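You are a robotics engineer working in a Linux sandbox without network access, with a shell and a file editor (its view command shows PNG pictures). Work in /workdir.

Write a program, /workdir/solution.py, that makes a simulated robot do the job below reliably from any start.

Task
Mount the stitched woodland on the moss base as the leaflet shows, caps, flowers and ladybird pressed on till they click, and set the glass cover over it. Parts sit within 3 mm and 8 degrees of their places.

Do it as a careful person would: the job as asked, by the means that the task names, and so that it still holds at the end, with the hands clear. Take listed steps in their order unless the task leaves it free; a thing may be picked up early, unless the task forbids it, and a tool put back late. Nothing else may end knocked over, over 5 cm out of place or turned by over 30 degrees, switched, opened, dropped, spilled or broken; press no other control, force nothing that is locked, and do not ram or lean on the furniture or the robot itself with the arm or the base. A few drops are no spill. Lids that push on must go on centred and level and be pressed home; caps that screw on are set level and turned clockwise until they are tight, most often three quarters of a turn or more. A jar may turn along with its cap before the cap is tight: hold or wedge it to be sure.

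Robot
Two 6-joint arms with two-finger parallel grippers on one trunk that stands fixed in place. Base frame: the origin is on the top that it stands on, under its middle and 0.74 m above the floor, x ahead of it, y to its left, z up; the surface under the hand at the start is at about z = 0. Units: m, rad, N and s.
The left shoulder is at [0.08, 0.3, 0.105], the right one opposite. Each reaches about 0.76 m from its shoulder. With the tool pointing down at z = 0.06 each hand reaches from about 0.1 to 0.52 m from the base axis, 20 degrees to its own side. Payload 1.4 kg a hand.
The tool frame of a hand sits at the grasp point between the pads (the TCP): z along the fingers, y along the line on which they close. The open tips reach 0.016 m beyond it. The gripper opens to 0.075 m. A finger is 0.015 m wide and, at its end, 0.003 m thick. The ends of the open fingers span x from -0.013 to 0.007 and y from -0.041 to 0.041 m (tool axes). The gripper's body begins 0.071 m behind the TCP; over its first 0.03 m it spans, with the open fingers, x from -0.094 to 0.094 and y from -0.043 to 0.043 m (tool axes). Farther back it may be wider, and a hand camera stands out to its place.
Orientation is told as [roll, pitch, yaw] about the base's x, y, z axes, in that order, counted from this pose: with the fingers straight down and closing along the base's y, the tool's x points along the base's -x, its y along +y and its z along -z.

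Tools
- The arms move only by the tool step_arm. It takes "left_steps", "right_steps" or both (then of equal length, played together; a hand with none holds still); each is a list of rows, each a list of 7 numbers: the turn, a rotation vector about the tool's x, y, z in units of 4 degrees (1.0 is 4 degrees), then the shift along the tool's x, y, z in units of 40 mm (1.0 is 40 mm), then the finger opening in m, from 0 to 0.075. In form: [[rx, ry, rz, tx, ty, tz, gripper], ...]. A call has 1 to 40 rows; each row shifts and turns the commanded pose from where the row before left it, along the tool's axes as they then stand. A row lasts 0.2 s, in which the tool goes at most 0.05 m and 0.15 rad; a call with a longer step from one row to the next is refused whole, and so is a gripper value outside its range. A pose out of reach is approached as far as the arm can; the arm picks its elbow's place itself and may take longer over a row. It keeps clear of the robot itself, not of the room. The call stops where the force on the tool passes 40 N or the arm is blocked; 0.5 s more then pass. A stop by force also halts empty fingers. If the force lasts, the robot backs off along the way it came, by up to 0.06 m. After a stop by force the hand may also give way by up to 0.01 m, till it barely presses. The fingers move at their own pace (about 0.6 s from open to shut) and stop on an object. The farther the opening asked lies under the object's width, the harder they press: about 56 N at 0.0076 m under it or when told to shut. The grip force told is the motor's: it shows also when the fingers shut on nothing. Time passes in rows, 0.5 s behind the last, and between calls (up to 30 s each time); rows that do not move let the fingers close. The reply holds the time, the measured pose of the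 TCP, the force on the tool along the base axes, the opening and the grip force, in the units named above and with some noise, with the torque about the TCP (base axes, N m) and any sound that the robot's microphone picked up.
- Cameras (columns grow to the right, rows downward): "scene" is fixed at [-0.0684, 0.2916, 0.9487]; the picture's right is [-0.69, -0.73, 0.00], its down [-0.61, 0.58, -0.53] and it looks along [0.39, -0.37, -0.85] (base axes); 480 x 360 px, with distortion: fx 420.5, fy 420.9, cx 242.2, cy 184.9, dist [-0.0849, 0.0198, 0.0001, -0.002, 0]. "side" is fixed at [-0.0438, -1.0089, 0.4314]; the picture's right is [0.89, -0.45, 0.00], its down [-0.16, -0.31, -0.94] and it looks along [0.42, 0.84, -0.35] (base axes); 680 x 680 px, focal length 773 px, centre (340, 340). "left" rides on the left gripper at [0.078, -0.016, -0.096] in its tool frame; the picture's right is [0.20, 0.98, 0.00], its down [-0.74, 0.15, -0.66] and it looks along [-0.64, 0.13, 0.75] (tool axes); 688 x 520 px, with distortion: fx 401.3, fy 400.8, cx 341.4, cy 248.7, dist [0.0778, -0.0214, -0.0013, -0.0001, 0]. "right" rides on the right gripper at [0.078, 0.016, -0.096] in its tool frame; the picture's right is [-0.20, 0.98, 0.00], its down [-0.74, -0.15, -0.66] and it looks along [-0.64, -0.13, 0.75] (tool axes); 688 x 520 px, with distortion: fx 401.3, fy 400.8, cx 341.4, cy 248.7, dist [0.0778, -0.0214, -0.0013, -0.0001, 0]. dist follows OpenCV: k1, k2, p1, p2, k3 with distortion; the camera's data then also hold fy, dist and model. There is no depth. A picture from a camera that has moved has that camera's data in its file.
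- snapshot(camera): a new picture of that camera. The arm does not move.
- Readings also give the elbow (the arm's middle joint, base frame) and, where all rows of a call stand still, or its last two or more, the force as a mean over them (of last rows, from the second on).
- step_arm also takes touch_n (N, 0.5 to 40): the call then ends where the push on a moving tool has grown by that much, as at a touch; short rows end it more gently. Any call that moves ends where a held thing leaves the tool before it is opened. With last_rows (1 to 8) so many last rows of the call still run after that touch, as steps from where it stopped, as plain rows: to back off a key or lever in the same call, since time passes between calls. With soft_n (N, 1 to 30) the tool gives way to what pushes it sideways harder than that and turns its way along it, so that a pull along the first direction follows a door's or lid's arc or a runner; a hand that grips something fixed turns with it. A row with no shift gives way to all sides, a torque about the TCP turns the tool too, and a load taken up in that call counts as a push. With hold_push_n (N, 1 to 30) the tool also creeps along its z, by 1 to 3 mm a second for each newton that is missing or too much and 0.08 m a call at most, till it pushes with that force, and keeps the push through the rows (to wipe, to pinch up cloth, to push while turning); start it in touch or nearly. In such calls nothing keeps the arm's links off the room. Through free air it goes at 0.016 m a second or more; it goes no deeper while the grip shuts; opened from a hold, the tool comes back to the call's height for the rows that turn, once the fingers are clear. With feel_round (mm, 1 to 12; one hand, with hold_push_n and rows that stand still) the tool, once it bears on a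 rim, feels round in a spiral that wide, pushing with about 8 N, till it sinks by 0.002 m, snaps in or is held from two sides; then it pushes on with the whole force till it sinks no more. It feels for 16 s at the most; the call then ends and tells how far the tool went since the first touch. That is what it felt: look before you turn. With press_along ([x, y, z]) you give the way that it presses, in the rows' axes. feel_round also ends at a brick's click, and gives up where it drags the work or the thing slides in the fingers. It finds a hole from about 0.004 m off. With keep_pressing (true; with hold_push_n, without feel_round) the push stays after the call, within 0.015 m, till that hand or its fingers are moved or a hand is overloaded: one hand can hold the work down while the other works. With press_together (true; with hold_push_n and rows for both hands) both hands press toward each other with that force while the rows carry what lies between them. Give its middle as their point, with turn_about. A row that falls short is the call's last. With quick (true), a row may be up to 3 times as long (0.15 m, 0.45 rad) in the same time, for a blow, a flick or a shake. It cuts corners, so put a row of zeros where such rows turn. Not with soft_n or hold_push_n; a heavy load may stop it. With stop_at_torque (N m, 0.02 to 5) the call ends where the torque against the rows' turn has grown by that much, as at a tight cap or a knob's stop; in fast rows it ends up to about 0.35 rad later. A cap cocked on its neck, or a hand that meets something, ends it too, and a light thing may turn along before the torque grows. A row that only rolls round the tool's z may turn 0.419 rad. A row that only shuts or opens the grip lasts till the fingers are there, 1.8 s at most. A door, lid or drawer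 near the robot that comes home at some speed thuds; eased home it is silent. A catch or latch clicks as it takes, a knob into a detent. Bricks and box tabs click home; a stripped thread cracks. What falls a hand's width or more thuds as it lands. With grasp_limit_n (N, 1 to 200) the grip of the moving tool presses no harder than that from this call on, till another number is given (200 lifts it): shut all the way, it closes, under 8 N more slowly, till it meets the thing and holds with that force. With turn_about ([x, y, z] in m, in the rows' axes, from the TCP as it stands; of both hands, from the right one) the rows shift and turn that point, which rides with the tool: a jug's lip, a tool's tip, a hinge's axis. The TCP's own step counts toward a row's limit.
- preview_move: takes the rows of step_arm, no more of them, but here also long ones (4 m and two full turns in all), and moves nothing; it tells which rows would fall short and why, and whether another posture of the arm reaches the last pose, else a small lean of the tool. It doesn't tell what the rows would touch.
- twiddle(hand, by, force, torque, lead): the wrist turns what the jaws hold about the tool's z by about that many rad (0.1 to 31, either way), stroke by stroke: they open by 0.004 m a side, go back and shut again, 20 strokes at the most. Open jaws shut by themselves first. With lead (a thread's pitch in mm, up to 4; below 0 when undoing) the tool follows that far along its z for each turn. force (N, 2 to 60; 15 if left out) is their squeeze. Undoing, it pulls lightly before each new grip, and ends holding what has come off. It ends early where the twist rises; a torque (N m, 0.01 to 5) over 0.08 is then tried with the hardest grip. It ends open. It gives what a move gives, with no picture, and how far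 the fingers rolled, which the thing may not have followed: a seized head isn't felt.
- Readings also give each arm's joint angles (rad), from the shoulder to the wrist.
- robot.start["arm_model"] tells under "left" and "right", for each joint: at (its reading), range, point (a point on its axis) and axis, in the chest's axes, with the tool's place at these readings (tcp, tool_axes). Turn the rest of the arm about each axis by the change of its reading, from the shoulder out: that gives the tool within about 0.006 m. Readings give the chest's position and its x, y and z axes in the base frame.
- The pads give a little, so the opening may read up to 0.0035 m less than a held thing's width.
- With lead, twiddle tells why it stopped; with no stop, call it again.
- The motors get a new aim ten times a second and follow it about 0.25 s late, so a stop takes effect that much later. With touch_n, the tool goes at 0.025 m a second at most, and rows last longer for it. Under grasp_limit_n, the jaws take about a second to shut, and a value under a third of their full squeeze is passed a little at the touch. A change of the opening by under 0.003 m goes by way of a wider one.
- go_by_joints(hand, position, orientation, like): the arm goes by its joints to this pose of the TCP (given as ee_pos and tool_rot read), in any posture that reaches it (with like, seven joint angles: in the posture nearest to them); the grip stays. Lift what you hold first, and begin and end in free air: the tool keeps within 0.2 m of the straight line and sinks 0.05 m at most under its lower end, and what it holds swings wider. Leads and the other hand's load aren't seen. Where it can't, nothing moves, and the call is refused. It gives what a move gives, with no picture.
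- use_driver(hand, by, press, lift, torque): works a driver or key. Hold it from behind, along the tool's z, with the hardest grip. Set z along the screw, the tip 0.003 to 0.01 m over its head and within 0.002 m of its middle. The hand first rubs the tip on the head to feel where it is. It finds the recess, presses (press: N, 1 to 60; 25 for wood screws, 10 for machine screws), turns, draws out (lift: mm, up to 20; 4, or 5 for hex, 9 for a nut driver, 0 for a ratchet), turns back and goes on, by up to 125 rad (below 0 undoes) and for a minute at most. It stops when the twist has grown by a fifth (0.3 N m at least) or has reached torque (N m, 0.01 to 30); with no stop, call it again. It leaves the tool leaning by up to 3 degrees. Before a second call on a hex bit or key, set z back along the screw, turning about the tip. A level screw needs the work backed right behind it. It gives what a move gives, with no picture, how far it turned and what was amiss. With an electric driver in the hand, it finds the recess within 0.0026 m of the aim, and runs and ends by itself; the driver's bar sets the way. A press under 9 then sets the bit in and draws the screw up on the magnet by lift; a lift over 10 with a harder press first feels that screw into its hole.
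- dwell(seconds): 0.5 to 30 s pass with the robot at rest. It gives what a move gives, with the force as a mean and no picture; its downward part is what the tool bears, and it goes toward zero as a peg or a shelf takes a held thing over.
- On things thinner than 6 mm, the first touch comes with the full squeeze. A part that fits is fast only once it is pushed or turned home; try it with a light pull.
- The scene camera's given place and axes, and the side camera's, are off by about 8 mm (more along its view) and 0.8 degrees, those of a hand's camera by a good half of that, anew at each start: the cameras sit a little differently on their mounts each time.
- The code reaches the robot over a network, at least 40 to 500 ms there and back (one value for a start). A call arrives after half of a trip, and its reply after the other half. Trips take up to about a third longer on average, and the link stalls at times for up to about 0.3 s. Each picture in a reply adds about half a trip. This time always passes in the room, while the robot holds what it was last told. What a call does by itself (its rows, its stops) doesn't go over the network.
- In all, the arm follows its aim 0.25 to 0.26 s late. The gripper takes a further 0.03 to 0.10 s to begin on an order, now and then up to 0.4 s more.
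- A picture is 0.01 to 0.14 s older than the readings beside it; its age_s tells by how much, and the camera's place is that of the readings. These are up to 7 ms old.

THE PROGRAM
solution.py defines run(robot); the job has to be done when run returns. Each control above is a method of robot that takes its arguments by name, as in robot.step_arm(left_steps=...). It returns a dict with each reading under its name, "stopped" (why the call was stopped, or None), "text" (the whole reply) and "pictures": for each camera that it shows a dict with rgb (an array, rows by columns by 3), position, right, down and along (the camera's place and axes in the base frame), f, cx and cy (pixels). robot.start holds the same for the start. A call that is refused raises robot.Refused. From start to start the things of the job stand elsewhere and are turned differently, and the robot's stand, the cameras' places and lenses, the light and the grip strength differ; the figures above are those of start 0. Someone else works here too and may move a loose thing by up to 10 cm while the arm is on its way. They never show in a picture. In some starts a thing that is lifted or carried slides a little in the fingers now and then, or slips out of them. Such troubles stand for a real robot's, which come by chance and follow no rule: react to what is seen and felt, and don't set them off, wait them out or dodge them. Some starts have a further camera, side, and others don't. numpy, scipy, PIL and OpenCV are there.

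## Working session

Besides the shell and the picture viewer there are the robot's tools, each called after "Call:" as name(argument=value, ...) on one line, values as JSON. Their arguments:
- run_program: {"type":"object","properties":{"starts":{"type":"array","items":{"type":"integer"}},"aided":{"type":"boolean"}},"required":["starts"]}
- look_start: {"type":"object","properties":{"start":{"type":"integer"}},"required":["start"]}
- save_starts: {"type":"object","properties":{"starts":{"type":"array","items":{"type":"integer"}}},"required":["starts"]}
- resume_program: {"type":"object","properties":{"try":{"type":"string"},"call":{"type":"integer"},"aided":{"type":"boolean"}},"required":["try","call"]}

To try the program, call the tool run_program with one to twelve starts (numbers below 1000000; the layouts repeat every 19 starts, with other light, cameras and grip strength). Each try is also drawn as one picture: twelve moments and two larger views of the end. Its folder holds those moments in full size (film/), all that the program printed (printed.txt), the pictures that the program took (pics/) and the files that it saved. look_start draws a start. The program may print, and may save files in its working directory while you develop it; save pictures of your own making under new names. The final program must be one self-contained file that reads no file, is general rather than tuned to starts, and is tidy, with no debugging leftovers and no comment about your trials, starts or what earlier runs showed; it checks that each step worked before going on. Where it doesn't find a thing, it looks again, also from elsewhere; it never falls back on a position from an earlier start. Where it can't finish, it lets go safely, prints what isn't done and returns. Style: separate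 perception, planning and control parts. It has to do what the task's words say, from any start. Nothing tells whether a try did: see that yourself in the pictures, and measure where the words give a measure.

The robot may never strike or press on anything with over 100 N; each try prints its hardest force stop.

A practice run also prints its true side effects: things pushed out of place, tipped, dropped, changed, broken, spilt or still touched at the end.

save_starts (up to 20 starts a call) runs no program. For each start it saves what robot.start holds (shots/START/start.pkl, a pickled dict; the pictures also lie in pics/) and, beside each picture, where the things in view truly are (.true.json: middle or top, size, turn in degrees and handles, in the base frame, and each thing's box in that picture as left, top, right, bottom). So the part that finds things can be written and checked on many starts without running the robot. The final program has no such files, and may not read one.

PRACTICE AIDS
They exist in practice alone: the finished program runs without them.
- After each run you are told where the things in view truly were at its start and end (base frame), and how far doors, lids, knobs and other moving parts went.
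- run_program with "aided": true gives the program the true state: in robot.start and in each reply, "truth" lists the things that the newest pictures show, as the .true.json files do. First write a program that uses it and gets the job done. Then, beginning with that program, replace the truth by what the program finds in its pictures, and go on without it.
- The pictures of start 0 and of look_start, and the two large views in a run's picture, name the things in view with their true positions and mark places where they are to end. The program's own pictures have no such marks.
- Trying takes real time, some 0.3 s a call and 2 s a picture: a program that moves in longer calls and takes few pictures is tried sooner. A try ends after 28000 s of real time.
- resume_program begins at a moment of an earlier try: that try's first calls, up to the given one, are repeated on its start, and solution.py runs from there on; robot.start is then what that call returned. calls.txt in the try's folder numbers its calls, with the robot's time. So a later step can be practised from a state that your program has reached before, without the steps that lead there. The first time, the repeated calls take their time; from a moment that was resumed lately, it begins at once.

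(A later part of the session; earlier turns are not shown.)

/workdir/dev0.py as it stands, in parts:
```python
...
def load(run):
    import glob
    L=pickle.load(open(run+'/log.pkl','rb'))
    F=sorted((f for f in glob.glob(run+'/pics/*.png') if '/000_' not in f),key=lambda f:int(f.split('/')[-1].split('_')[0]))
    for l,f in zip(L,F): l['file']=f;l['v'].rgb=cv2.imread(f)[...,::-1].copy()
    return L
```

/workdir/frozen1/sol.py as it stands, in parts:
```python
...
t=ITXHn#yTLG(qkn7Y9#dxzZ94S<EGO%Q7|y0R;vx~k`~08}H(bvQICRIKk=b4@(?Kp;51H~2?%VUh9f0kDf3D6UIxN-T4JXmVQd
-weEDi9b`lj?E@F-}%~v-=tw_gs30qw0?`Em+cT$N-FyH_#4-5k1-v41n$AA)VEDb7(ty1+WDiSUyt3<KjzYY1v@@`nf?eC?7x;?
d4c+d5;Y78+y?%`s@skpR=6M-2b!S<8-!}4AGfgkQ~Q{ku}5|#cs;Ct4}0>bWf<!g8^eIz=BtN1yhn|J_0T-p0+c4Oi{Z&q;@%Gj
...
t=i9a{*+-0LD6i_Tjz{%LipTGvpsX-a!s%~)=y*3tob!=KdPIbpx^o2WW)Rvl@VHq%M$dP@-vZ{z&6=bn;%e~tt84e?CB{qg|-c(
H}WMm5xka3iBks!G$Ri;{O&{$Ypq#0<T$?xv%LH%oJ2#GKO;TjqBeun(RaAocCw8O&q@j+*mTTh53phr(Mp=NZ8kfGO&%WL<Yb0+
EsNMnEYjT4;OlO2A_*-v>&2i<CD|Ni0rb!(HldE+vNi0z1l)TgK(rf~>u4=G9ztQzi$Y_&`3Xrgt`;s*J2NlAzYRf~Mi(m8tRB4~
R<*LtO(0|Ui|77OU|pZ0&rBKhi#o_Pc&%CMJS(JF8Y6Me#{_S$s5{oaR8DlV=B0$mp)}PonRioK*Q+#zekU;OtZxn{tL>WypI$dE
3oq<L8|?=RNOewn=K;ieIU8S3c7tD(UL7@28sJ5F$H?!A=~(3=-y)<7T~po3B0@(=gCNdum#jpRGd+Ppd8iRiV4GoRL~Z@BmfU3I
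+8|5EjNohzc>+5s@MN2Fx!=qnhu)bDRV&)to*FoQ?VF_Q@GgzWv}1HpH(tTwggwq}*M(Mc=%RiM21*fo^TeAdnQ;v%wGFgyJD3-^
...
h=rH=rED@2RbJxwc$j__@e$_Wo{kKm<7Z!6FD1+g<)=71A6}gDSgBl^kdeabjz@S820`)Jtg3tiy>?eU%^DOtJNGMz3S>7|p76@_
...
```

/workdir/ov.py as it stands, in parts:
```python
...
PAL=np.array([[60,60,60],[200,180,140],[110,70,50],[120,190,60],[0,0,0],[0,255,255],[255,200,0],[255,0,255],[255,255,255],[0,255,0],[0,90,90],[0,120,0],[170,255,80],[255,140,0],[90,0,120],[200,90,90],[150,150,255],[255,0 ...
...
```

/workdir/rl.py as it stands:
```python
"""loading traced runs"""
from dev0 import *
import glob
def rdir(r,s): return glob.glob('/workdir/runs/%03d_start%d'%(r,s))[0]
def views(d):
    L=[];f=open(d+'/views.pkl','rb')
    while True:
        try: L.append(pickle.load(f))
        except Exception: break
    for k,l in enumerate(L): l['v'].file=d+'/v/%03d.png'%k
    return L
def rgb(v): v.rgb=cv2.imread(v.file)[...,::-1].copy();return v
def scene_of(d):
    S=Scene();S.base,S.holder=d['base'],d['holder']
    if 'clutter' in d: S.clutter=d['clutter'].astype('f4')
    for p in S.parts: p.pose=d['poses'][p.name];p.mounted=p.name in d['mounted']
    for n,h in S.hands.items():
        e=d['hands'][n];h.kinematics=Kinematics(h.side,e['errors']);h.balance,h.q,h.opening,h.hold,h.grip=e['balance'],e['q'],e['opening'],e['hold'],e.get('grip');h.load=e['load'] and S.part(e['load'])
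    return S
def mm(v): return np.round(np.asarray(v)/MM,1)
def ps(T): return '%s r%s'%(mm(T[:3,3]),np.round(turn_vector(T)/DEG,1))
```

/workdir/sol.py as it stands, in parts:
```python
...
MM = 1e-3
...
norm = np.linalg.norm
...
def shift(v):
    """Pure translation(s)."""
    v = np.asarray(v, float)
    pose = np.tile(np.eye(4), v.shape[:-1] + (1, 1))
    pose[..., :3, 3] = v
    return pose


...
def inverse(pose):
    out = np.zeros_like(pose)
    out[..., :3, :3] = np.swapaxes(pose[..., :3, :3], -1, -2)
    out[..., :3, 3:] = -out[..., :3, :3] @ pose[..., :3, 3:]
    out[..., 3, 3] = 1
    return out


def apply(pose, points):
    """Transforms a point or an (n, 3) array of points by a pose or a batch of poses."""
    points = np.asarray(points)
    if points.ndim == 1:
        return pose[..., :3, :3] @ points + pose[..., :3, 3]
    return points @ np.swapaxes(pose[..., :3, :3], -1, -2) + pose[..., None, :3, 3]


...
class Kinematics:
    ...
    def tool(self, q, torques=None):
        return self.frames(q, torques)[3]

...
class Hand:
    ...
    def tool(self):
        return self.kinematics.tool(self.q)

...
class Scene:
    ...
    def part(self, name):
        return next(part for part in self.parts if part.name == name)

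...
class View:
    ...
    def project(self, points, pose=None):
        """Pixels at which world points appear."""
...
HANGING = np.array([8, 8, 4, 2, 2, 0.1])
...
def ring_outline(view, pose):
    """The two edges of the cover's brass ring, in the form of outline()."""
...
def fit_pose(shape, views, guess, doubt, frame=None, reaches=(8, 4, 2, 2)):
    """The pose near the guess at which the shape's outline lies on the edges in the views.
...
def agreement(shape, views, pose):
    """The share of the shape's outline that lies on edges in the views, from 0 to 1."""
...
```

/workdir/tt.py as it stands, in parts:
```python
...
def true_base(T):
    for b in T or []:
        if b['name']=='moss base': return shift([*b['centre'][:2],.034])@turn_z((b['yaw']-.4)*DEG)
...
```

```bash
cd /workdir && W=190 ./tl.sh 16 5 520 576 "look|relax" | head -70; cat tl.sh; cat sub.py; cat devrun.py
```

```text
 520 measure_cover 0.63 hold [19.1 -3.5 -13.9] r[0.2 -1.8 -0.2] off [0.6 -0.8 23.6] T [-11. -0.7 32.5] tilt 0
 521 glide miss [-0. -1. -1.6] F[2.8 4.5 -1.8] w26.3 off [2.1 -0.8 7.7]
 522 measure_cover 0.40 hold [22.7 -4.7 -13.1] r[0.2 -1.4 -0.3] off [5.4 -1. 4.5] T [-10. 0.4 16.5] tilt 1
 523 glide miss [1.1 -0.6 0.3] F[3.2 1.9 -1. ] w26.3 off [1.1 1.3 4.9]
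 526 measure_cover 0.28 hold [23.9 -5.1 -13.3] r[0.2 -1.4 -0.2] off [1.1 -0.3 3.8] T [-14. 0.2 16.5] tilt 1
 527 glide miss [-1.4 -0.4 1.2] F[1.8 2.2 6.8] w26.3 push off [1.7 -0.7 1.3]
 528 measure_cover 0.25 hold [20.1 -1.4 -12.2] r[0.4 -0.6 -0.5] off [-0.7 -2.5 3.6] T [-15. 0.1 16.5] tilt 0
 529 glide miss [-0.2 0.4 -2.8] F[-4. -3.7 -9.1] w26.3 off [-0.4 -3.5 10.9]
 530 measure_cover 0.39 hold [22.9 -1.2 -12.9] r[0.9 -1.1 -1.1] off [1.6 -2.4 9.3] T [-13. -0.8 22.5] tilt 1
 532 measure_cover 0.47 hold [17.7 -4.5 -9.2] r[0.1 -0.2 -0.2] off [-3.4 1. 11.9] T [-15. 0.1 23.5] tilt 0
 539 measure_cover 0.42 hold [15.7 -5.6 -9.4] r[-0.1 -0.4 0.1] off [-1.3 1.4 12.5] T [-12. 0.3 22.5] tilt 1
 543 measure_cover 0.43 hold [15.6 -3.6 -8.8] r[0.1 -0.4 -0.1] off [-0.1 -0.4 11.4] T [-10. -0.6 21.5] tilt 1
 544 glide miss [-0.4 0. -1.6] F[2.9 5. -1.2] w26.3 off [1.8 -0.5 9.9]
 547 glide miss [-0.9 1.9 5.5] F[1.1 3.1 5.3] w26.4 push off [-4.7 0.7 5.1]
 548 measure_cover 0.29 hold [16.2 -6.7 -10. ] r[-0.3 1.4 0.4] off [1.5 -1.5 5.5] T [-7.9 -2.5 16.5] tilt 0
 549 glide miss [-0.7 0.2 -3.8] F[-4.1 -3.7 -9.2] w26.3 off [3.3 -3.5 12. ]
 550 measure_cover 0.54 hold [17.8 -8.2 -11.9] r[-0.5 1. 0.5] off [4.8 -3.4 12. ] T [-6.8 -4.4 21.5] tilt 1
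 551 glide miss [0.3 -1.1 -1.8] F[3.6 2.9 -2.2] w26.3 off [2. -0.6 10.4]
 553 measure_cover 0.47 hold [16.6 -5. -10.6] r[-0.1 1.5 0.1] off [-1.6 -0.4 11.5] T [-10.9 -2.6 21.5] tilt 1
 556 measure_cover 0.45 hold [15.8 -3.7 -10. ] r[-0.1 1.3 0.1] off [-1.2 -0.3 11.5] T [-9.9 -2.6 20.5] tilt 1
 559 measure_cover 0.44 hold [19.9 -5.4 -14.6] r[-0.4 0.2 0.4] off [2.9 -0.8 10.6] T [-9.9 -2.6 20.5] tilt 1
 562 glide miss [-2.4 -1.4 4.3] F[-5.2 -1.3 5.8] w26.3 push off [1.2 -1. 4.2]
 563 measure_cover 0.36 hold [14.3 -7.2 -10.9] r[-0.6 1.7 0.7] off [-0.5 0.8 6.3] T [-10.9 -2.6 15.5] tilt 1
 564 glide miss [-0.7 -2. -1.5] F[-3.5 -2.2 -8.5] w26.3 off [2.6 -0.5 15. ]
 565 measure_cover 0.63 hold [17.2 -6.3 -11.3] r[-0.7 1.9 0.8] off [4.4 -2.9 13. ] T [-7.7 -4.5 22.5] tilt 2
 566 glide miss [-0.8 -1. -2.8] F[2.6 4.2 -1.7] w26.3 off [2.8 -2.3 10.6]
 570 measure_cover 0.46 hold [15.6 -3.5 -9.4] r[-0.2 2.4 0.3] off [-0.5 0. 11.5] T [-9.9 -2.6 21.5] tilt 1
 571 glide miss [-1.8 0.9 5.5] F[0.5 3.1 6. ] w26.3 push off [-4.4 0. 5. ]
 572 measure_cover 0.27 hold [12.9 -5.8 -11.3] r[-0.2 4. 0.2] off [0.8 -0.1 8.4] T [-6.8 -3.4 15.5] tilt 0
 575 glide miss [-3.2 2.9 -1.8] F[-0.3 -0.2 -2.7] w40.3 
 576 > check_seated 
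 576 X check_seated Lost the cover does not sit in its place
 576 X set_cover Lost the cover does not sit in its place
 576 PRINT Setback: the cover does not sit in its place.
 576 > seek ['cover']
#!/bin/bash
# tl.sh run start from to [exclude]
awk -v a=$3 -v b=$4 '$1>=a && $1<=b' runs/$(printf %03d $1)_start$2/trace.txt | grep -vE " base \[| X (mount|pick|recover|set_down|try_seat)|settle|> (recover|try_seat|let_go|lower|close_on)|${5:-zzz}" | cut -c1-5,19-${W:-150} | sed 's/  */ /g;s/\[ /[/g'
def sub(f,*pairs):
    f=f if '/' in f else '/workdir/src/'+f;s=open(f).read()
    for p in pairs:
        assert p[0] in s,(f,p[0])
        if len(p)==2: s=s.replace(*p)
        else: a=s.index(p[0]);b=s.index(p[1],a) if p[1] else len(s);s=s[:a]+p[2]+s[b:]
    open(f,'w').write(s)
"""tracing wrapper round sol.py for practice runs"""
from dev0 import *
import shutil,sol,copy,functools,traceback
ST=dict(n=0,clock=0.,depth=0,job=None,truth=None,views=[],calls=[],f=None,tag='',save=True,robot=None)
def tr(*a):
    if ST['f'] is None: ST['f']=open('trace.txt','a',buffering=1)
    print('%4d %6.1f %5.0f'%(ST['n'],ST['clock'],time.process_time()),' '*ST['depth'],*a,file=ST['f'])
def mm(v): return np.round(np.asarray(v)/MM,1)
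def ps(T): return '%s r%s'%(mm(T[:3,3]),np.round(turn_vector(T)/DEG,1))
T0=time.time()
class Cap(Exception): pass
class Rob:
    def __init__(s,robot): s.robot=robot;s.Refused=robot.Refused;s.start=robot.start;ST['truth']=robot.start.get('truth');ST['robot']=s
    def __getattr__(s,k):
        def f(**a):
            ST['n']+=1
            if time.time()-T0>ST.get('cap',20)*60 or os.path.exists('/workdir/STOP'): raise Cap()
            try: r=getattr(s.robot,k)(**a)
            except s.Refused as e: tr('REFUSED',k,str(e)[:200]);raise
            if r.get('truth'): ST['truth']=r['truth']
            ST['clock']=r.get('clock',ST['clock'])
            if k!='snapshot':
                ST['reply']=r
                ST['calls'].append((ST['n'],k,a,{x:y for x,y in r.items() if x not in('pictures','truth')}))
                extra=[l for l in r['text'].splitlines() if not re.match(r'(left|right)_|clock|chest',l)]
                if r.get('stopped') or any(re.search('sound|hear|click|thud|reach|left the|slid|leant',l) for l in extra): tr('!!',k,r.get('stopped'),' | '.join(extra)[:300])
            return r
        return f
def traced(cls,name,show=lambda *a,**k:'',after=None):
    old=getattr(cls,name)
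    @functools.wraps(old)
    def f(*a,**k):
        tr('>',name,show(*a,**k));ST['depth']+=1;tag=ST['tag'];ST['tag']=tag+'/'+name
        try:
            r=old(*a,**k)
            if after: tr('=',after(r,*a,**k))
            return r
        except Exception as e: tr('X',name,type(e).__name__,e);raise
        finally: ST['depth']-=1;ST['tag']=tag
    setattr(cls,name,f)
def noted(cls,name,after):
    old=getattr(cls,name)
    @functools.wraps(old)
    def f(*a,**k):
        r=old(*a,**k);tr(name,after(r,*a,**k));return r
    setattr(cls,name,f)
def state(S):
    return dict(base=S.base,holder=S.holder,poses={p.name:None if p.pose is None else p.pose.copy() for p in S.parts},mounted=[p.name for p in S.parts if p.mounted],
        hands={n:dict(q=h.q,opening=h.opening,load=h.load and h.load.name,hold=h.hold,grip=h.grip,errors=h.kinematics.errors,balance=h.balance) for n,h in S.hands.items()})
_look=Arm.look
def look(s):
    v=_look(s);k=v.k=len(ST['views']);c=copy.copy(v);c.rgb=None
    if ST['save']: os.makedirs('v',exist_ok=True);cv2.imwrite('v/%03d.png'%k,v.rgb[...,::-1],[cv2.IMWRITE_PNG_COMPRESSION,1])
    ST['views'].append(dict(v=c,tag=ST['tag'],n=ST['n'],truth=ST['truth'],state=state(ST['job'].scene)));tr('look',s.name,'#%d'%k)
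    with open('views.pkl','ab') as f: pickle.dump(ST['views'][-1],f)
    return v
Arm.look=look
def rs(r): return 'cost %.1f %s %s %s%s%s'%(r.cost,r.hand and r.hand.name,r.grip and gs(r.grip),'pick ' if r.pick else '','spot ' if r.spot is not None else '','takers' if r.takers else '')
def gs(g): return '%d/%d/%d'%(g.width/MM,apply(g.pose,Z*.011)[2]/MM+.5,np.round(np.arctan2(g.pose[2,0],-g.pose[2,2])/DEG))
def frc(a): return 'F%s w%.1f'%(np.array(ST['reply'][a.name+'_contact_force']),a.hand.opening/MM)
exec(open('/workdir/traces.py').read())
def cache_name(): return '/workdir/cache/%d.pkl'%startno()
def save_cache(job):
    S=job.scene;os.makedirs('/workdir/cache',exist_ok=True)
    pickle.dump(dict(state(S),clutter=S.clutter.astype('f2'),moss=job.watcher.moss),open(cache_name(),'wb'))
def restore(S,d):
    S.base,S.holder=d['base'],d['holder']
    if 'clutter' in d: S.clutter=d['clutter'].astype('f4')
    for p in S.parts: p.pose=d['poses'][p.name];p.mounted=p.name in d['mounted']
    for n,h in S.hands.items(): h.kinematics=Kinematics(h.side,d['hands'][n]['errors']);h.balance=d['hands'][n]['balance']
_init=Job.__init__
def init(s,robot): _init(s,robot);ST['job']=s
Job.__init__=init
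_survey=Watcher.survey
def survey(s):
    if ST.get('cached') and os.path.exists(cache_name()):
        d=pickle.load(open(cache_name(),'rb'));s.scene.set_clutter(unknown_clutter())
        for arm in s.arms: arm.follow([arm.aim-[0,.5,.05,0,0,0]]);s.arms.park(arm)
        restore(s.scene,d);s.moss=d['moss'];s.scene.sought=[]
    else: _survey(s);save_cache(ST['job'])
    shutil.copy(cache_name(),'cache.pkl')
    tr('missing',[p.name for p in s.scene.parts if p.pose is None])
Watcher.survey=survey
def wrap_run(robot,f=None,**o):
    ST.update(o)
    try: (f or sol.run)(Rob(robot))
    except Cap: print('CAP')
    except Exception: tr(traceback.format_exc());print(traceback.format_exc()[-400:])
    finally: pickle.dump(dict(calls=ST['calls'],state=state(ST['job'].scene)),open('end.pkl','wb'));import resource;print('cpu %.0f views %d rss %d'%(time.process_time(),len(ST['views']),resource.getrusage(0).ru_maxrss/1024))
def _pr(*a):
    tr('PRINT',*a);ST['np']=ST.get('np',0)+1
    if ST['np']<=5 or not a[0].startswith('Setback'): print(str(a[0])[:110])
    if ST['np']>40: raise Cap()
sol.print=_pr
```

```bash
cd /workdir && W=190 ./tl.sh 16 5 490 521 "relax" | head -40; grep -n "set_cover" runs/016_start*/trace.txt | cut -c1-120; cat traces.py; ls runs/016_start5 runs/016_start5/film
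```

```text
 490 travel right [0.67 -0.16 1.99 1.25 -0.67 -0.74] miss [-0.2 0.7 0.3]
 491 look right #141
 491 confirm cover 0.82 [-0.7 -3.5 0.1] r[-0.4 -0.2 -1.7]
 493 travel right [0.03 -0.45 2.08 0.67 -0.23 0.21] miss [-1.6 2.8 2.5]
 494 glide miss [-0.7 0.6 1.1] F[-0.8 1. 2.2] w40.4 
 494 move_in dz 0.0
 496 = F[-2.8 -0.3 2.1] w27.0
 497 glide miss [-1.9 -2. -1.9] F[-2.5 0.2 -10.6] w26.3 
 497 plan cover cost 0.9 right 27/164/-50 
 497 > set_cover 
 498 travel right [0.83 0.15 0.96 1.14 0.1 -0.07] miss [2.1 -1.3 -1.8]
 500 travel left [0.4 0.03 2.17 1.46 -1.28 -1.43] miss [1. 2.3 1. ]
 501 look left #142
 501 watch_base 
 502 look left #143
 502 measure_cover 0.84 hold [14.2 -5.3 -17.4] r[0.1 -2.2 -0.2] off [18. -0.8 145.6] T [9.2 -2.5 150.5] tilt 2
 503 glide miss [1.1 -0.5 -2.6] F[-3.2 -4.6 -12.2] w26.3 off [1.6 0.3 143.2]
 507 look left #144
 507 measure_cover 0.81 hold [14.5 -4.3 -16.6] r[0.1 -2.1 -0.2] off [0.2 -1.1 146.6] T [-11. -0.7 151.5] tilt 0
 508 glide miss [0.4 0.5 -3.1] F[4.6 3.3 -0.6] w26.3 off [1.1 -0.9 72.3]
 509 look left #145
 509 measure_cover 0.88 hold [17.4 -5.4 -13.7] r[-0.1 -1.7 0. ] off [1.9 -1. 68.2] T [-10. 0.4 76.5] tilt 1
 513 look left #146
 513 measure_cover 0.87 hold [17.5 -5.6 -14. ] r[-0. -1.6 -0. ] off [1.2 -0.2 68.5] T [-11. 0.3 76.5] tilt 1
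 514 glide miss [0.4 -1.5 -4.1] F[3.6 3.4 -1.4] w26.3 off [3. -0.7 24.2]
 515 look left #147
 515 measure_cover 0.66 hold [18.4 -4.2 -13.1] r[0.2 -1.8 -0.2] off [2.3 -1. 22.9] T [-10. -0.6 32.5] tilt 1
 520 look left #148
 520 measure_cover 0.63 hold [19.1 -3.5 -13.9] r[0.2 -1.8 -0.2] off [0.6 -0.8 23.6] T [-11. -0.7 32.5] tilt 0
 521 glide miss [-0. -1. -1.6] F[2.8 4.5 -1.8] w26.3 off [2.1 -0.8 7.7]
runs/016_start16/trace.txt:1086: 627 1362.7   102  > set_cover 
runs/016_start16/trace.txt:1169: 702 1475.8   109   X set_cover Lost the cover does not sit in its place
runs/016_start5/trace.txt:785: 497 1046.5    86  > set_cover 
runs/016_start5/trace.txt:869: 576 1149.9    91   X set_cover Lost the cover does not sit in its place
from tt import true_of,true_base
def truth_of(S,p):
    T=ST['truth'];B=true_base(T)
    if not T or p.pose is None: return ''
    t=true_of(T,p,p.middle)
    if not t: return ''
    if B is None or (S.bearer(p) and not S.bearer(p).mounted) or norm(p.middle-S.base[:3,3])>.25: return 'T tilt %d'%t['tilt']
    return 'T %s tilt %d'%((mm(apply(inverse(S.seat(p))@S.base@inverse(B),np.array(t['centre']))-p.shape.middle)).round(1),t['tilt'])
def hg(h): return ps(shift(-PADS)@h.hold@h.grip.pose@shift(PADS))
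def off(a): return 'off %s'%mm(ST['job'].fitter.offset(a.hand)) if a.hand.load and re.search('mount|cover',ST['tag']) else ''
for m in('survey','calibrate','seek_base'): traced(Watcher,m)
traced(Watcher,'seek',lambda s,parts,*a,**k:[p.name for p in parts][:3],lambda r,s,parts,*a,**k:[(p.name,None if p.pose is None else ps(p.pose)) for p in parts][:3])
_mb=Scene.move_base
def mb(s,p): tr('base',ps(inverse(s.base)@p));_mb(s,p)
Scene.move_base=mb
noted(Watcher,'measure_load',lambda r,s,h,v:'%.2f hold %s %s %s'%(r,hg(h),off(s.arms.of[h]),truth_of(s.scene,h.load)))
traced(Handler,'pick',lambda s,a,p,*r:(a.name,p.name,ps(p.pose)))
_cf=Watcher.confirm
def cf(s,p,v):
    b=p.pose;m=p.middle
    try: _cf(s,p,v)
    finally: tr('confirm',p.name,'%.2f'%ST['agr'],ps(shift(-m)@p.pose@inverse(b)@shift(m)))
Watcher.confirm=cf
_ag=sol.agreement
def ag(*a): ST['agr']=r=_ag(*a);return r
sol.agreement=ag;ST['agr']=0
noted(Handler,'move_in',lambda r,s,a,p,g,t:'dz %.1f'%((r[2,3]-t[2,3])/MM))
noted(Watcher,'measure_cover',lambda r,s,h,v:'%.2f hold %s %s %s'%(ST['agr'],hg(h),off(s.arms.of[h]),truth_of(s.scene,h.load)))
noted(Arm,'press',lambda r,a,f,n:'%d %s %s %s'%(f,frc(a),off(a),'CLICKED' if a.clicked else ''))
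noted(Fitter,'learn_from_touch',lambda r,s,h:hg(h))
noted(Watcher,'watch_base',lambda r,s,a:'%s %s'%(off(a),truth_of(s.scene,a.hand.load) if a.hand.load else ''))
traced(Fitter,'mount',lambda s,a:(a.name,a.hand.load.name));traced(Fitter,'set_cover');traced(Fitter,'try_seat',lambda s,a,o:mm(o),lambda r,*a:r)
traced(Handler,'close_on',lambda s,a,p,g,*x:(a.name,p.name,gs(g)),lambda r,s,a,*x:frc(a))
for m in('lower','let_go','set_down','hand_over','put_away'): traced(Handler,m,lambda s,a,*x:a.name)
_cs=Scene.is_seated
def cs(s,p):
    r=_cs(s,p)
    if p.pose is None or not s.has_seat(p): return r
    tr('seated',r,p.name,'%.2f'%ST['agr'],ps(shift(-p.shape.middle)@inverse(s.seat(p))@p.pose@inverse(p.shape.nearest_alike(s.seat(p),p.pose))@s.seat(p)@shift(p.shape.middle)),truth_of(s,p));return r
Scene.is_seated=cs
traced(Watcher,'check_seated')
noted(Arm,'glide',lambda r,a,*t,**k:'miss %s %s %s %s'%(mm(apply(a.hand.tool,PADS)-apply(t[-1],PADS)),frc(a),'push' if 'force' in k else '',off(a)))
noted(Arm,'dip',lambda r,a,p,d:'%.1f %s %s'%(d/MM,frc(a),off(a)));noted(Arm,'relax',lambda r,a:off(a))
noted(Arm,'settle',lambda r,a,t,p,*x:'miss %s'%(mm(apply(a.hand.tool,p)-apply(t,p))))
noted(Arms,'travel',lambda r,s,a,g,*x:'%s %s miss %s'%(a.name,np.round(g,2),mm(a.hand.tool[:3,3]-a.hand.kinematics.tool(g)[:3,3])))
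noted(RoutePlanner,'plan',lambda r,s:s.part.name+' '+rs(r))
noted(RoutePlanner,'plan_aside',lambda r,s,*a:s.part.name+' '+rs(r))
traced(Job,'clear_way');traced(Job,'recover',lambda s,t:str(t))
runs/016_start5:
cache.pkl
calls.txt
end.pkl
film
film.png
pics
printed.txt
solution.py
trace.txt
v
views.pkl

runs/016_start5/film:
00_0s.png
01_40s.png
02_80s.png
03_110s.png
04_173s.png
05_286s.png
06_407s.png
07_573s.png
08_791s.png
09_925s.png
10_1084s.png
11_1235s.png
```

```bash
cd /workdir && W=190 ./tl.sh 16 16 626 705 "relax|look" | head -60; cat vw.py; cat mv.py
```

```text
 626 = F[1.2 2.6 4.1] w27.3
 627 glide miss [-1.7 0.8 -1.8] F[-1.2 -0.3 -8.2] w27.3 
 627 plan cover cost 1.0 right 27/165/-50 
 627 > set_cover 
 628 travel right [0.28 -0.33 1.4 1.2 0.1 -0.09] miss [-0.2 -1.3 -2.9]
 630 travel left [-0.49 0.41 1.19 1.29 -0.95 -0.61] miss [0.7 0.6 0.5]
 631 watch_base 
 632 measure_cover 0.87 hold [5.9 -10.8 -7. ] r[0.5 -1.1 -0.6] off [17.4 2.7 143.1] T [5.5 -3.2 150.5] tilt 1
 633 glide miss [-0.8 0.2 -2.8] F[-0.6 -2.1 -9.6] w27.3 off [0.4 -2.4 140.4]
 639 measure_cover 0.88 hold [6.7 -10.3 -7. ] r[0.5 -1.1 -0.6] off [0.6 -0. 140.9] T [-10.4 -4.6 148.5] tilt 0
 640 glide miss [-0.7 -0.5 -1.7] F[2.1 1.8 -1.2] w27.3 off [1.7 -1.9 73.4]
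 641 measure_cover 0.84 hold [8.1 -9.2 -5.1] r[0.1 -0.9 -0.1] off [-0.6 -3.4 71.2] T [-10.2 -6.6 79.5] tilt 1
 645 measure_cover 0.82 hold [8. -8.9 -5.7] r[0.2 -1.2 -0.3] off [0.1 0.4 71.9] T [-9.6 -3.4 80.5] tilt 0
 646 glide miss [-0.5 -0.3 -2.2] F[2.3 -0.3 -2. ] w27.3 off [1. -2.3 26. ]
 647 measure_cover 0.49 hold [10.9 -7.6 -7.4] r[0.3 -1.9 -0.4] off [0.8 -3.6 24.9] T [-9.3 -5.4 34.5] tilt 1
 649 measure_cover 0.59 hold [9.6 -9.5 -3.1] r[0.4 -0.8 -0.5] off [1.8 2.2 24.6] T [-8.8 -2.3 35.5] tilt 0
 656 measure_cover 0.51 hold [10.8 -7.9 -5.8] r[0.5 -1.6 -0.6] off [-1.2 -0.8 24.8] T [-11.6 -3.7 35.5] tilt 0
 657 glide miss [-0.4 -1. -1.9] F[1.1 2.4 -1. ] w27.3 off [1.2 -1.2 7.2]
 658 measure_cover 0.41 hold [10.6 -11.1 -4.2] r[0.1 -1.3 -0.2] off [2.5 0.1 6.3] T [-8.6 -3.3 17.5] tilt 1
 660 measure_cover 0.33 hold [11.3 -9.5 -10.1] r[-0.2 -2.3 0.2] off [-1.4 -3.6 9.7] T [-9.5 -4.4 17.5] tilt 1
 663 measure_cover 0.40 hold [10.3 -9.3 -8.4] r[-0.3 -2.1 0.3] off [-0.8 1.2 10.3] T [-8.9 -1.3 18.5] tilt 0
 665 measure_cover 0.39 hold [8.7 -10.8 -7.2] r[-0.4 -1.9 0.4] off [-0.4 1.5 10.2] T [-7.9 -1.2 18.5] tilt 0
 667 glide miss [0.7 -0.7 7.2] F[-0.4 -1.2 5.6] w27.3 push off [-1.5 4.2 6.9]
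 668 measure_cover 0.36 hold [7.8 -4.6 -7.6] r[0.1 -0.8 -0.2] off [-3.3 0.1 7.8] T [-10.7 -2.6 15.5] tilt 1
 669 glide miss [-0.8 -0.9 -3.7] F[-1.5 -0.5 -9.2] w27.3 off [-1.5 -2.1 14.3]
 670 measure_cover 0.41 hold [9.4 -9.7 -6.6] r[-0.4 -0.5 0.3] off [1.7 -1.8 12.5] T [-9.3 -5.4 21.5] tilt 1
 675 measure_cover 0.44 hold [7.1 -4.6 -4.5] r[0.3 0.1 -0.4] off [-2.8 -0.3 14.6] T [-9.6 -3.4 23.5] tilt 1
 679 measure_cover 0.51 hold [8.2 -5.3 -5.3] r[0.3 -0.3 -0.5] off [0.7 0.2 16.7] T [-6.6 -3. 25.5] tilt 1
 680 glide miss [-0.6 -0.6 6.8] F[-1.9 1.1 6.8] w27.3 push off [-1.2 2.9 6.5]
 681 measure_cover 0.34 hold [11.1 -10.4 -10.4] r[-0.4 -0.6 0.4] off [2.7 -0.6 7.4] T [-5.6 -2.9 15.5] tilt 0
 682 glide miss [-1.2 -0.1 -3.4] F[-2.4 -1.1 -7.3] w27.3 off [3.9 -3.6 14.3]
 683 measure_cover 0.48 hold [10.6 -7.5 -8.6] r[0.1 -0. -0.2] off [3.5 -3.7 13.5] T [-4.2 -5.7 22.5] tilt 1
 684 glide miss [-0.8 -0.9 -3.2] F[-2. -2. -7.1] w27.3 off [1. -2.1 10.4]
 686 measure_cover 0.41 hold [10.2 -10.3 -8.9] r[-0.4 0.3 0.4] off [0.7 -0. 12.1] T [-8.9 -1.3 20.5] tilt 1
 687 glide miss [1.4 0.3 7. ] F[-0.3 -0.1 6.8] w27.3 push off [-2.4 5.7 6.5]
 688 measure_cover 0.37 hold [10.4 -11.4 -9.7] r[-0.5 1.1 0.6] off [-0.6 3. 6.9] T [-11.2 0.4 15.5] tilt 1
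 689 glide miss [-0.4 -1.4 -3. ] F[-2.3 0. -9. ] w27.3 off [2.1 0.7 14.1]
 690 measure_cover 0.43 hold [9.2 -10. -6.7] r[-0.4 2. 0.4] off [1.4 0.8 13.3] T [-9.7 -2.5 22.5] tilt 2
 693 measure_cover 0.42 hold [10.9 -10.4 -9.5] r[-0.3 1.3 0.3] off [1.3 -0.8 11.8] T [-10.9 -1.6 20.5] tilt 3
 696 measure_cover 0.40 hold [11.1 -10.7 -10.3] r[-0.4 1.1 0.4] off [0.6 -0.9 12.7] T [-10.9 -1.6 20.5] tilt 2
 697 glide miss [0.9 -0. 6.9] F[-0.2 1.1 6.9] w27.3 push off [-2.4 5.1 6.4]
 698 measure_cover 0.33 hold [11. -15.4 -9.1] r[-0.8 2.1 0.9] off [1.1 4.9 5.9] T [-12.2 0.2 15.5] tilt 2
 701 glide miss [0.3 0. 0.3] F[0.3 -0.8 -2.3] w40.3 
 702 > check_seated 
 702 X check_seated Lost the cover does not sit in its place
 702 X set_cover Lost the cover does not sit in its place
 702 PRINT Setback: the cover does not sit in its place.
 702 > seek ['cover']
 703 travel left [-0.59 0.08 1.64 0.89 -0.83 -1.63] miss [1.3 0.7 -0. ]
 705 travel right [-0.47 -0.8 2.24 1.21 0.79 1.62] miss [0.3 0.3 -0.5]
"""vw.py run start k... : crops with the refitted load (cyan), resting parts (magenta), sockets (yellow), true centres (red). env SEG=1, H=half size, C=columns, FULL=1"""
from rl import *
from ov import PAL
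from tt import true_base
r,s=map(int,sys.argv[1:3]);d=rdir(r,s);L=views(d);T=[];E=os.environ.get
cache=pickle.load(open(d+'/cache.pkl','rb'))
for k in map(int,sys.argv[3:]):
    l=L[k];v=rgb(l['v']);S=scene_of(l['state'] if l['state']['base'] is not None else cache);h=S.hands[v.hand];v.balance=cache['hands'][v.hand]['balance'];v.pose=h.kinematics.tool(v.q)@h.kinematics.mount
    if re.search('mount|cover',l['tag']):
        b=locate_base(v,S.base,cache['moss'])
        if b is not None: S.move_base(b)
    half=int(E('H',110));c=np.array([344,175.]);N=int(E('N',400));txt=''
    for hh in S.hands.values():
        if hh.load: v.doubt=.1 if hh is h else 8;hh.load.pose,sc=fit_held(hh,[v]);txt='%.2f'%sc
    if E('FULL'): half=344;c=np.array([344,344.])
    z=N/2/half;M=np.array([[z,0,N/2-z*c[0]],[0,z,N/2-z*c[1]]]);ims=[]
    for im in [v.rgb]+([PAL[v.labels].repeat(2,0).repeat(2,1)] if E('SEG') else []):
        a=cv2.warpAffine(np.ascontiguousarray(im[...,::-1]),M,(N,N*520//688 if E('FULL') else N),flags=cv2.INTER_CUBIC if im is v.rgb else 0)
        def dots(P,col,rad=0):
            for p in P: cv2.circle(a,tuple(np.rint(np.clip(p*z+M[:,2],-9,9999)).astype(int)),rad,col,-1)
        for p in S.parts:
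            if p.pose is not None and not E('BARE'): dots(outline(v,p.shape,p.pose)[1],(255,0,255) if p in S.resting() else (255,255,0))
        dots(v.project(apply(S.base,SOCKETS)),(0,255,255),1)
        B=true_base(l['truth'])
        if B is not None: dots(v.project(apply(S.base@inverse(B),np.array([t['centre'] for t in l['truth']]))),(0,0,255),2)
        ims.append(a)
    cv2.putText(ims[0],'%d %s %s %s'%(k,v.hand[0],l['tag'][-14:],txt),(3,14),0,.5,(0,255,255));T.append(np.vstack(ims))
C=int(E('C',4));T+=[T[0]*0]*(-len(T)%C if len(T)>C else 0)
cv2.imwrite('/workdir/v/a.png',np.vstack([np.hstack(T[i:i+C]) for i in range(0,len(T),C)]))
"""mv.py run s:k s:k ... : full small pictures from several starts; env SEG, N, C"""
from rl import *
from ov import PAL
E=os.environ.get;r=int(sys.argv[1]);T=[];N=int(E('N',300));Ls={}
for a in sys.argv[2:]:
    s,k=map(int,a.split(':'));d=rdir(r,s);L=Ls.setdefault(s,None) or views(d);Ls[s]=L;v=rgb(L[k]['v']);v.balance=pickle.load(open(d+'/cache.pkl','rb'))['hands'][v.hand]['balance'];ims=[]
    for im in [v.rgb]+([PAL[v.labels].repeat(2,0).repeat(2,1)] if E('SEG') else []):
        if E('H'): h=int(E('H'));im=im[max(175-h,0):max(175-h,0)+2*h,344-h:344+h]
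        ims.append(cv2.resize(np.ascontiguousarray(im[...,::-1]),(N,N*im.shape[0]//im.shape[1]),interpolation=cv2.INTER_AREA))
    cv2.putText(ims[0],a+' '+v.hand[0],(3,14),0,.5,(0,255,255));T.append(np.vstack(ims))
C=int(E('C',5));T+=[T[0]*0]*(-len(T)%C if len(T)>C else 0)
cv2.imwrite('/workdir/v/a.png',np.vstack([np.hstack(T[i:i+C]) for i in range(0,len(T),C)]))
```

```bash
cd /workdir && python3 -c "
import cv2,numpy as np
ims=[cv2.imread('runs/016_start5/v/%03d.png'%k) for k in (148,149,151,164)]
cv2.imwrite('v/a.png',np.vstack([np.hstack(ims[:2]),np.hstack(ims[2:])]))"
```

```text
(no output)
```

View /workdir/v/a.png

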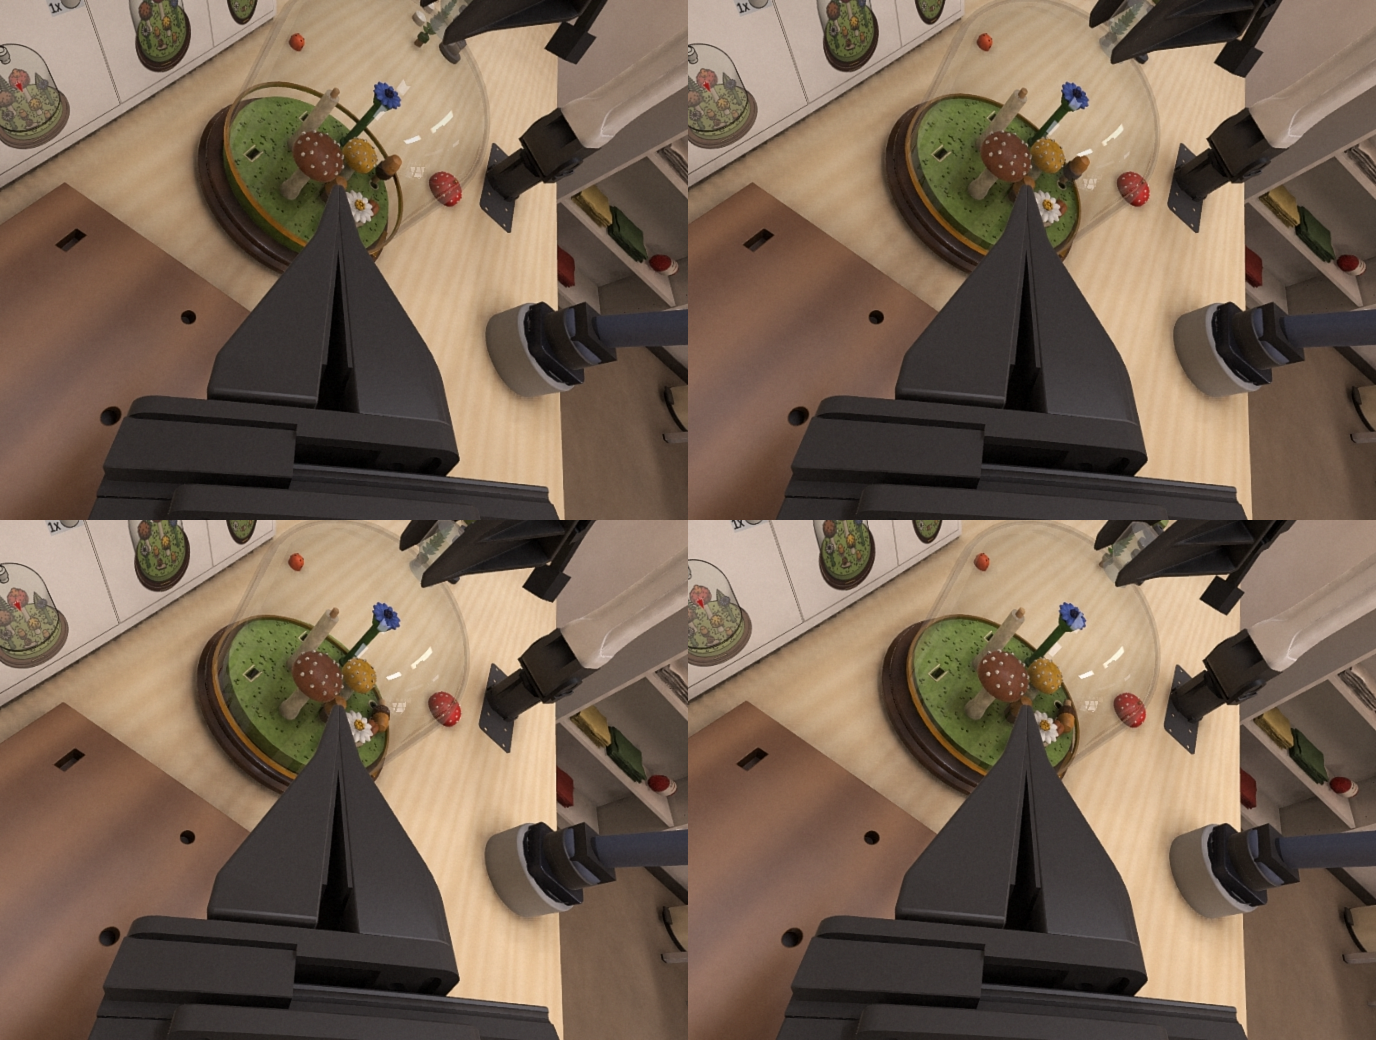

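```bash
cd /workdir && cat rl.py tt.py; cat src/52_surroundings.py | sed -n 95,163p
```

```text
"""loading traced runs"""
from dev0 import *
import glob
def rdir(r,s): return glob.glob('/workdir/runs/%03d_start%d'%(r,s))[0]
def views(d):
    L=[];f=open(d+'/views.pkl','rb')
    while True:
        try: L.append(pickle.load(f))
        except Exception: break
    for k,l in enumerate(L): l['v'].file=d+'/v/%03d.png'%k
    return L
def rgb(v): v.rgb=cv2.imread(v.file)[...,::-1].copy();return v
def scene_of(d):
    S=Scene();S.base,S.holder=d['base'],d['holder']
    if 'clutter' in d: S.clutter=d['clutter'].astype('f4')
    for p in S.parts: p.pose=d['poses'][p.name];p.mounted=p.name in d['mounted']
    for n,h in S.hands.items():
        e=d['hands'][n];h.kinematics=Kinematics(h.side,e['errors']);h.balance,h.q,h.opening,h.hold,h.grip=e['balance'],e['q'],e['opening'],e['hold'],e.get('grip');h.load=e['load'] and S.part(e['load'])
    return S
def mm(v): return np.round(np.asarray(v)/MM,1)
def ps(T): return '%s r%s'%(mm(T[:3,3]),np.round(turn_vector(T)/DEG,1))
"""trace lines between two views, with the truth of the load relative to its seat"""
from rl import *
def true_of(T,part,near):
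    c=[t for t in T or [] if abs(t['size'][2]-part.shape.height)<.0009 and norm(np.array(t['centre'])-near)<.05]
    return min(c,key=lambda t:norm(np.array(t['centre'])-near)) if c else None
def true_base(T):
    for b in T or []:
        if b['name']=='moss base': return shift([*b['centre'][:2],.034])@turn_z((b['yaw']-.4)*DEG)
if __name__=='__main__':
  r,s,a,b=map(int,sys.argv[1:5]);d=rdir(r,s);L=views(d);on=False;K={p.name:p for p in make_kit()};t=None
  for line in open(d+'/trace.txt'):
    m=re.search(r'look \w+ #(\d+)',line)
    if m:
        k=int(m.group(1));on=a<=k<b;l=L[k];st=l['state'];ld=st['hands'][l['v'].hand]['load']
        if on and ld:
            p=K[ld];t=true_of(l['truth'],p,l['v'].eye+.14*l['v'].rays([[340,150]])[0]);B=true_base(l['truth'])
        continue
    if on and 'anchored' not in line and 'travel' not in line:
        x=''
        if 'measure offset' in line and t and B is not None:
            S=scene_of(st);x=' TRUE mid %s tilt %d'%(mm(apply(inverse(S.seat(S.part(p.name)))@S.base@inverse(B),np.array(t['centre']))-p.shape.middle).round(),t['tilt'])
        print(line[:5]+line[18:150].strip()+x)

def moss_picture(view, pose, base, half, materials=(OTHER, TABLE, HOLDER, BASE)):
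    """The pattern of the moss as seen from straight above, and where nothing hides it."""
    grid = square_grid(half, MOSS_PITCH)
    pixels = view.project(apply(base, grid), pose)
    grey = np.log(sample(view.rgb[..., 1], pixels).astype(np.float32) + 16)
    shown = np.isin(view.material_at(pixels), materials) & (norm(grid, axis=-1) < half)
    shown = cv2.erode(shown.astype(np.float32), np.ones((5, 5)))
    mean = cv2.blur(grey * shown, (15, 15)) / np.maximum(cv2.blur(shown, (15, 15)), 1e-3)
    return (grey - mean) * shown, shown


def learn_moss(calibration):
    """A picture of the empty moss in the base's frame, from the steepest views of it."""
    base, pictures = calibration.base, []
    for view, seen, pixels in sorted(calibration.sockets,
                                     key=lambda s: -unit(s[0].eye - base[:3, 3])[2])[:12]:
        pose = resect(view, apply(base, SOCKETS[seen]), pixels, 1.0)
        pictures.append(moss_picture(view, pose, base, MOSS_RADIUS))
    grey, shown = (np.array(column, np.float32) for column in zip(*pictures))
    return grey.sum(0) / np.maximum(shown.sum(0), 1)


def match_moss(view, base, moss):
    """The camera's pose according to the moss's pattern, given the base's; None without a match."""
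    pose, half = view.pose, 14
    for search in (10, 3):
        grey, shown = moss_picture(view, pose, base, MOSS_RADIUS)
        padded, points, moves = np.pad(moss, search), [], []
        for i, j in itertools.product(range(half + 2, len(moss) - half, 18), repeat=2):
            patch = np.s_[i - half:i + half + 1, j - half:j + half + 1]
            window = np.s_[i - half:i + half + 2 * search + 1, j - half:j + half + 2 * search + 1]
            if shown[patch].mean() > 0.6:
                score, move = best_match(padded[window], grey[patch])
                if score > 0.55:
                    points.append([j - len(moss) // 2, i - len(moss) // 2, 0])
                    moves.append([*move, 0])
        if len(points) < 8:
            return None
        pixels = view.project(apply(base, np.multiply(points, MOSS_PITCH)), pose)
        points = apply(base, np.add(points, moves) * MOSS_PITCH)
        pose = resect(view, points, pixels, 2.0)
    agreeing = norm(view.project(points, pose) - pixels, axis=1) < 1
    return pose if agreeing.sum() >= 8 and agreeing.mean() > 0.6 else None


def refind_base(view, near, moss):
    """The rough pose of a base whose middle is near the point, at any heading; None if unseen."""
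    grey = cv2.pyrDown(moss_picture(view, view.pose, shift(near), MOSS_RADIUS + 0.025, BASE)[0])
    disc = norm(square_grid(MOSS_RADIUS, MOSS_PITCH), axis=-1) < MOSS_RADIUS - 5 * MM
    template, matches = cv2.pyrDown(moss * disc), []
    for angle in np.arange(0, 360, 1.5):
        rotation = cv2.getRotationMatrix2D((len(template) // 2,) * 2, -angle, 1)
        score, move = best_match(grey, cv2.warpAffine(template, rotation, template.shape))
        matches.append((score, shift(near + np.r_[move, 0] * 2 * MOSS_PITCH) @ turn_z(angle * DEG)))
    score, pose = max(matches, key=lambda match: match[0])
    return pose if score > 0.2 else None


def locate_base(view, guess, moss):
    """The pose of the base, which is within some 2 cm of the guess; None if it is not there."""
    guess = shift([*guess[:2, 3], BASE_HEIGHT]) @ turn_z(heading(guess))
    camera = match_moss(view, guess, moss)
    if camera is None:
        guess = refind_base(view, guess[:3, 3], moss)
        camera = None if guess is None else match_moss(view, guess, moss)
    return None if camera is None else view.pose @ inverse(camera) @ guess
```

```bash
cd /workdir && cat > tmp/cv.py <<'E'
import sys;sys.path.insert(0,'/workdir')
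from rl import *
from tt import true_base
import sol
from ov import PAL
T=[]
for r,s,ks in ((16,5,(143,145,147,149,151)),(16,16,None)):
    d=rdir(r,s);L=views(d);cache=pickle.load(open(d+'/cache.pkl','rb'))
    if ks is None: ks=[k for k,l in enumerate(L) if 'set_cover' in l['tag']][1:14:3]
    for k in ks:
        l=L[k];v=rgb(l['v']);S=scene_of(l['state']);h=S.hands[v.hand];v.balance=h.balance;v.pose=h.kinematics.tool(v.q)@h.kinematics.mount
        B=true_base(l['truth']);t=[t for t in l['truth'] if 'cover' in t['name']][0]
        if k==ks[0]: print(t,[t for t in l['truth'] if 'moss' in t['name']])
        c=apply(S.base@inverse(B),np.array(t['centre']))-Z*.0905
        out=[]
        for R in (.094,.092,.090):
            sol.COVER_RADIUS=R
            p=fit_pose(S.part('cover').shape,[v],shift(c),HANGING*[3,3,6,1,1,1],reaches=(8,4,2,2))
            out.append('%s %.2f'%(mm(p[:3,3]-c),agreement(S.part('cover').shape,[v],p)))
        print(s,k,'d%.0f'%(norm(v.eye-c)/MM),*out)
        sol.COVER_RADIUS=.094
        if s==5 and k in(145,151):
          px=v.project(c);z=2.5;M=np.array([[z,0,330-z*px[0]],[0,z,300-z*px[1]]])
          for im in (v.rgb,PAL[v.labels].repeat(2,0).repeat(2,1)):
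            a=cv2.warpAffine(np.ascontiguousarray(im[...,::-1]),M,(660,600),flags=cv2.INTER_CUBIC if im is v.rgb else 0)
            for p in ring_outline(v,shift(c))[1]: cv2.circle(a,tuple(np.rint(p*z+M[:,2]).astype(int)),1,(255,255,0),-1)
            T.append(a)
cv2.imwrite('v/a.png',np.vstack([np.hstack(T[:2]),np.hstack(T[2:])]))
E
timeout 200 python3 tmp/cv.py
```

```text
{'name': 'glass cover', 'centre': [0.321, 0.006, 0.259], 'size': [0.19, 0.19, 0.181], 'yaw': 162.0, 'tilt': 2, 'foot_top_z': [0.165, 0.353]} [{'name': 'moss base', 'centre': [0.324, 0.015, 0.017], 'size': [0.212, 0.212, 0.034], 'yaw': -93.0, 'tilt': 0, 'foot_top_z': [0.0, 0.034]}]
5 143 d336 [  0.2 -10.5  -5.6] 0.85 [ 0.6 -4.  -3. ] 0.87 [ 1.   2.3 -0.4] 0.86
5 145 d353 [ -2.8 -11.8  -8.3] 0.86 [-2.2 -5.3 -3.9] 0.85 [-1.7  1.1  0.5] 0.84
5 147 d379 [ -2.6 -11.8  -9.6] 0.67 [-2.  -5.4 -4.3] 0.66 [-1.5  0.9  1. ] 0.65
5 149 d390 [ -1.8 -11.6 -11.1] 0.37 [-1.  -4.7 -5.1] 0.35 [-1.8 -2.9 -1. ] 0.37
5 151 d386 [-1.4 -5.9 -7.3] 0.29 [-0.2  0.4  3. ] 0.23 [-0.2 -3.1 -2.4] 0.24
{'name': 'glass cover', 'centre': [0.315, -0.214, 0.259], 'size': [0.19, 0.19, 0.181], 'yaw': 0.0, 'tilt': 1, 'foot_top_z': [0.167, 0.351]} [{'name': 'moss base', 'centre': [0.319, -0.209, 0.017], 'size': [0.212, 0.212, 0.034], 'yaw': -98.0, 'tilt': 0, 'foot_top_z': [0.0, 0.034]}]
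16 177 d320 [  4.2 -12.7  -7.3] 0.88 [ 3.1 -6.6 -4. ] 0.87 [ 2.  -0.5 -0.9] 0.86
16 180 d346 [ 2.1 -9.6 -8.3] 0.82 [ 1.  -3.8 -3.5] 0.81 [-0.3  2.1  1.3] 0.81
16 183 d374 [ 0.4 -8.7 -9. ] 0.51 [-0.8 -3.  -3.3] 0.50 [ 0.4 -0.7  0. ] 0.48
16 186 d389 [ 1.9 -6.4 -8.5] 0.40 [ 0.7 -0.6 -2.4] 0.40 [-1.   1.1  2.2] 0.36
16 189 d385 [ 2.  -8.2 -8.5] 0.43 [-0.4 -5.  -2.7] 0.43 [-1.7  1.   3.6] 0.42
```

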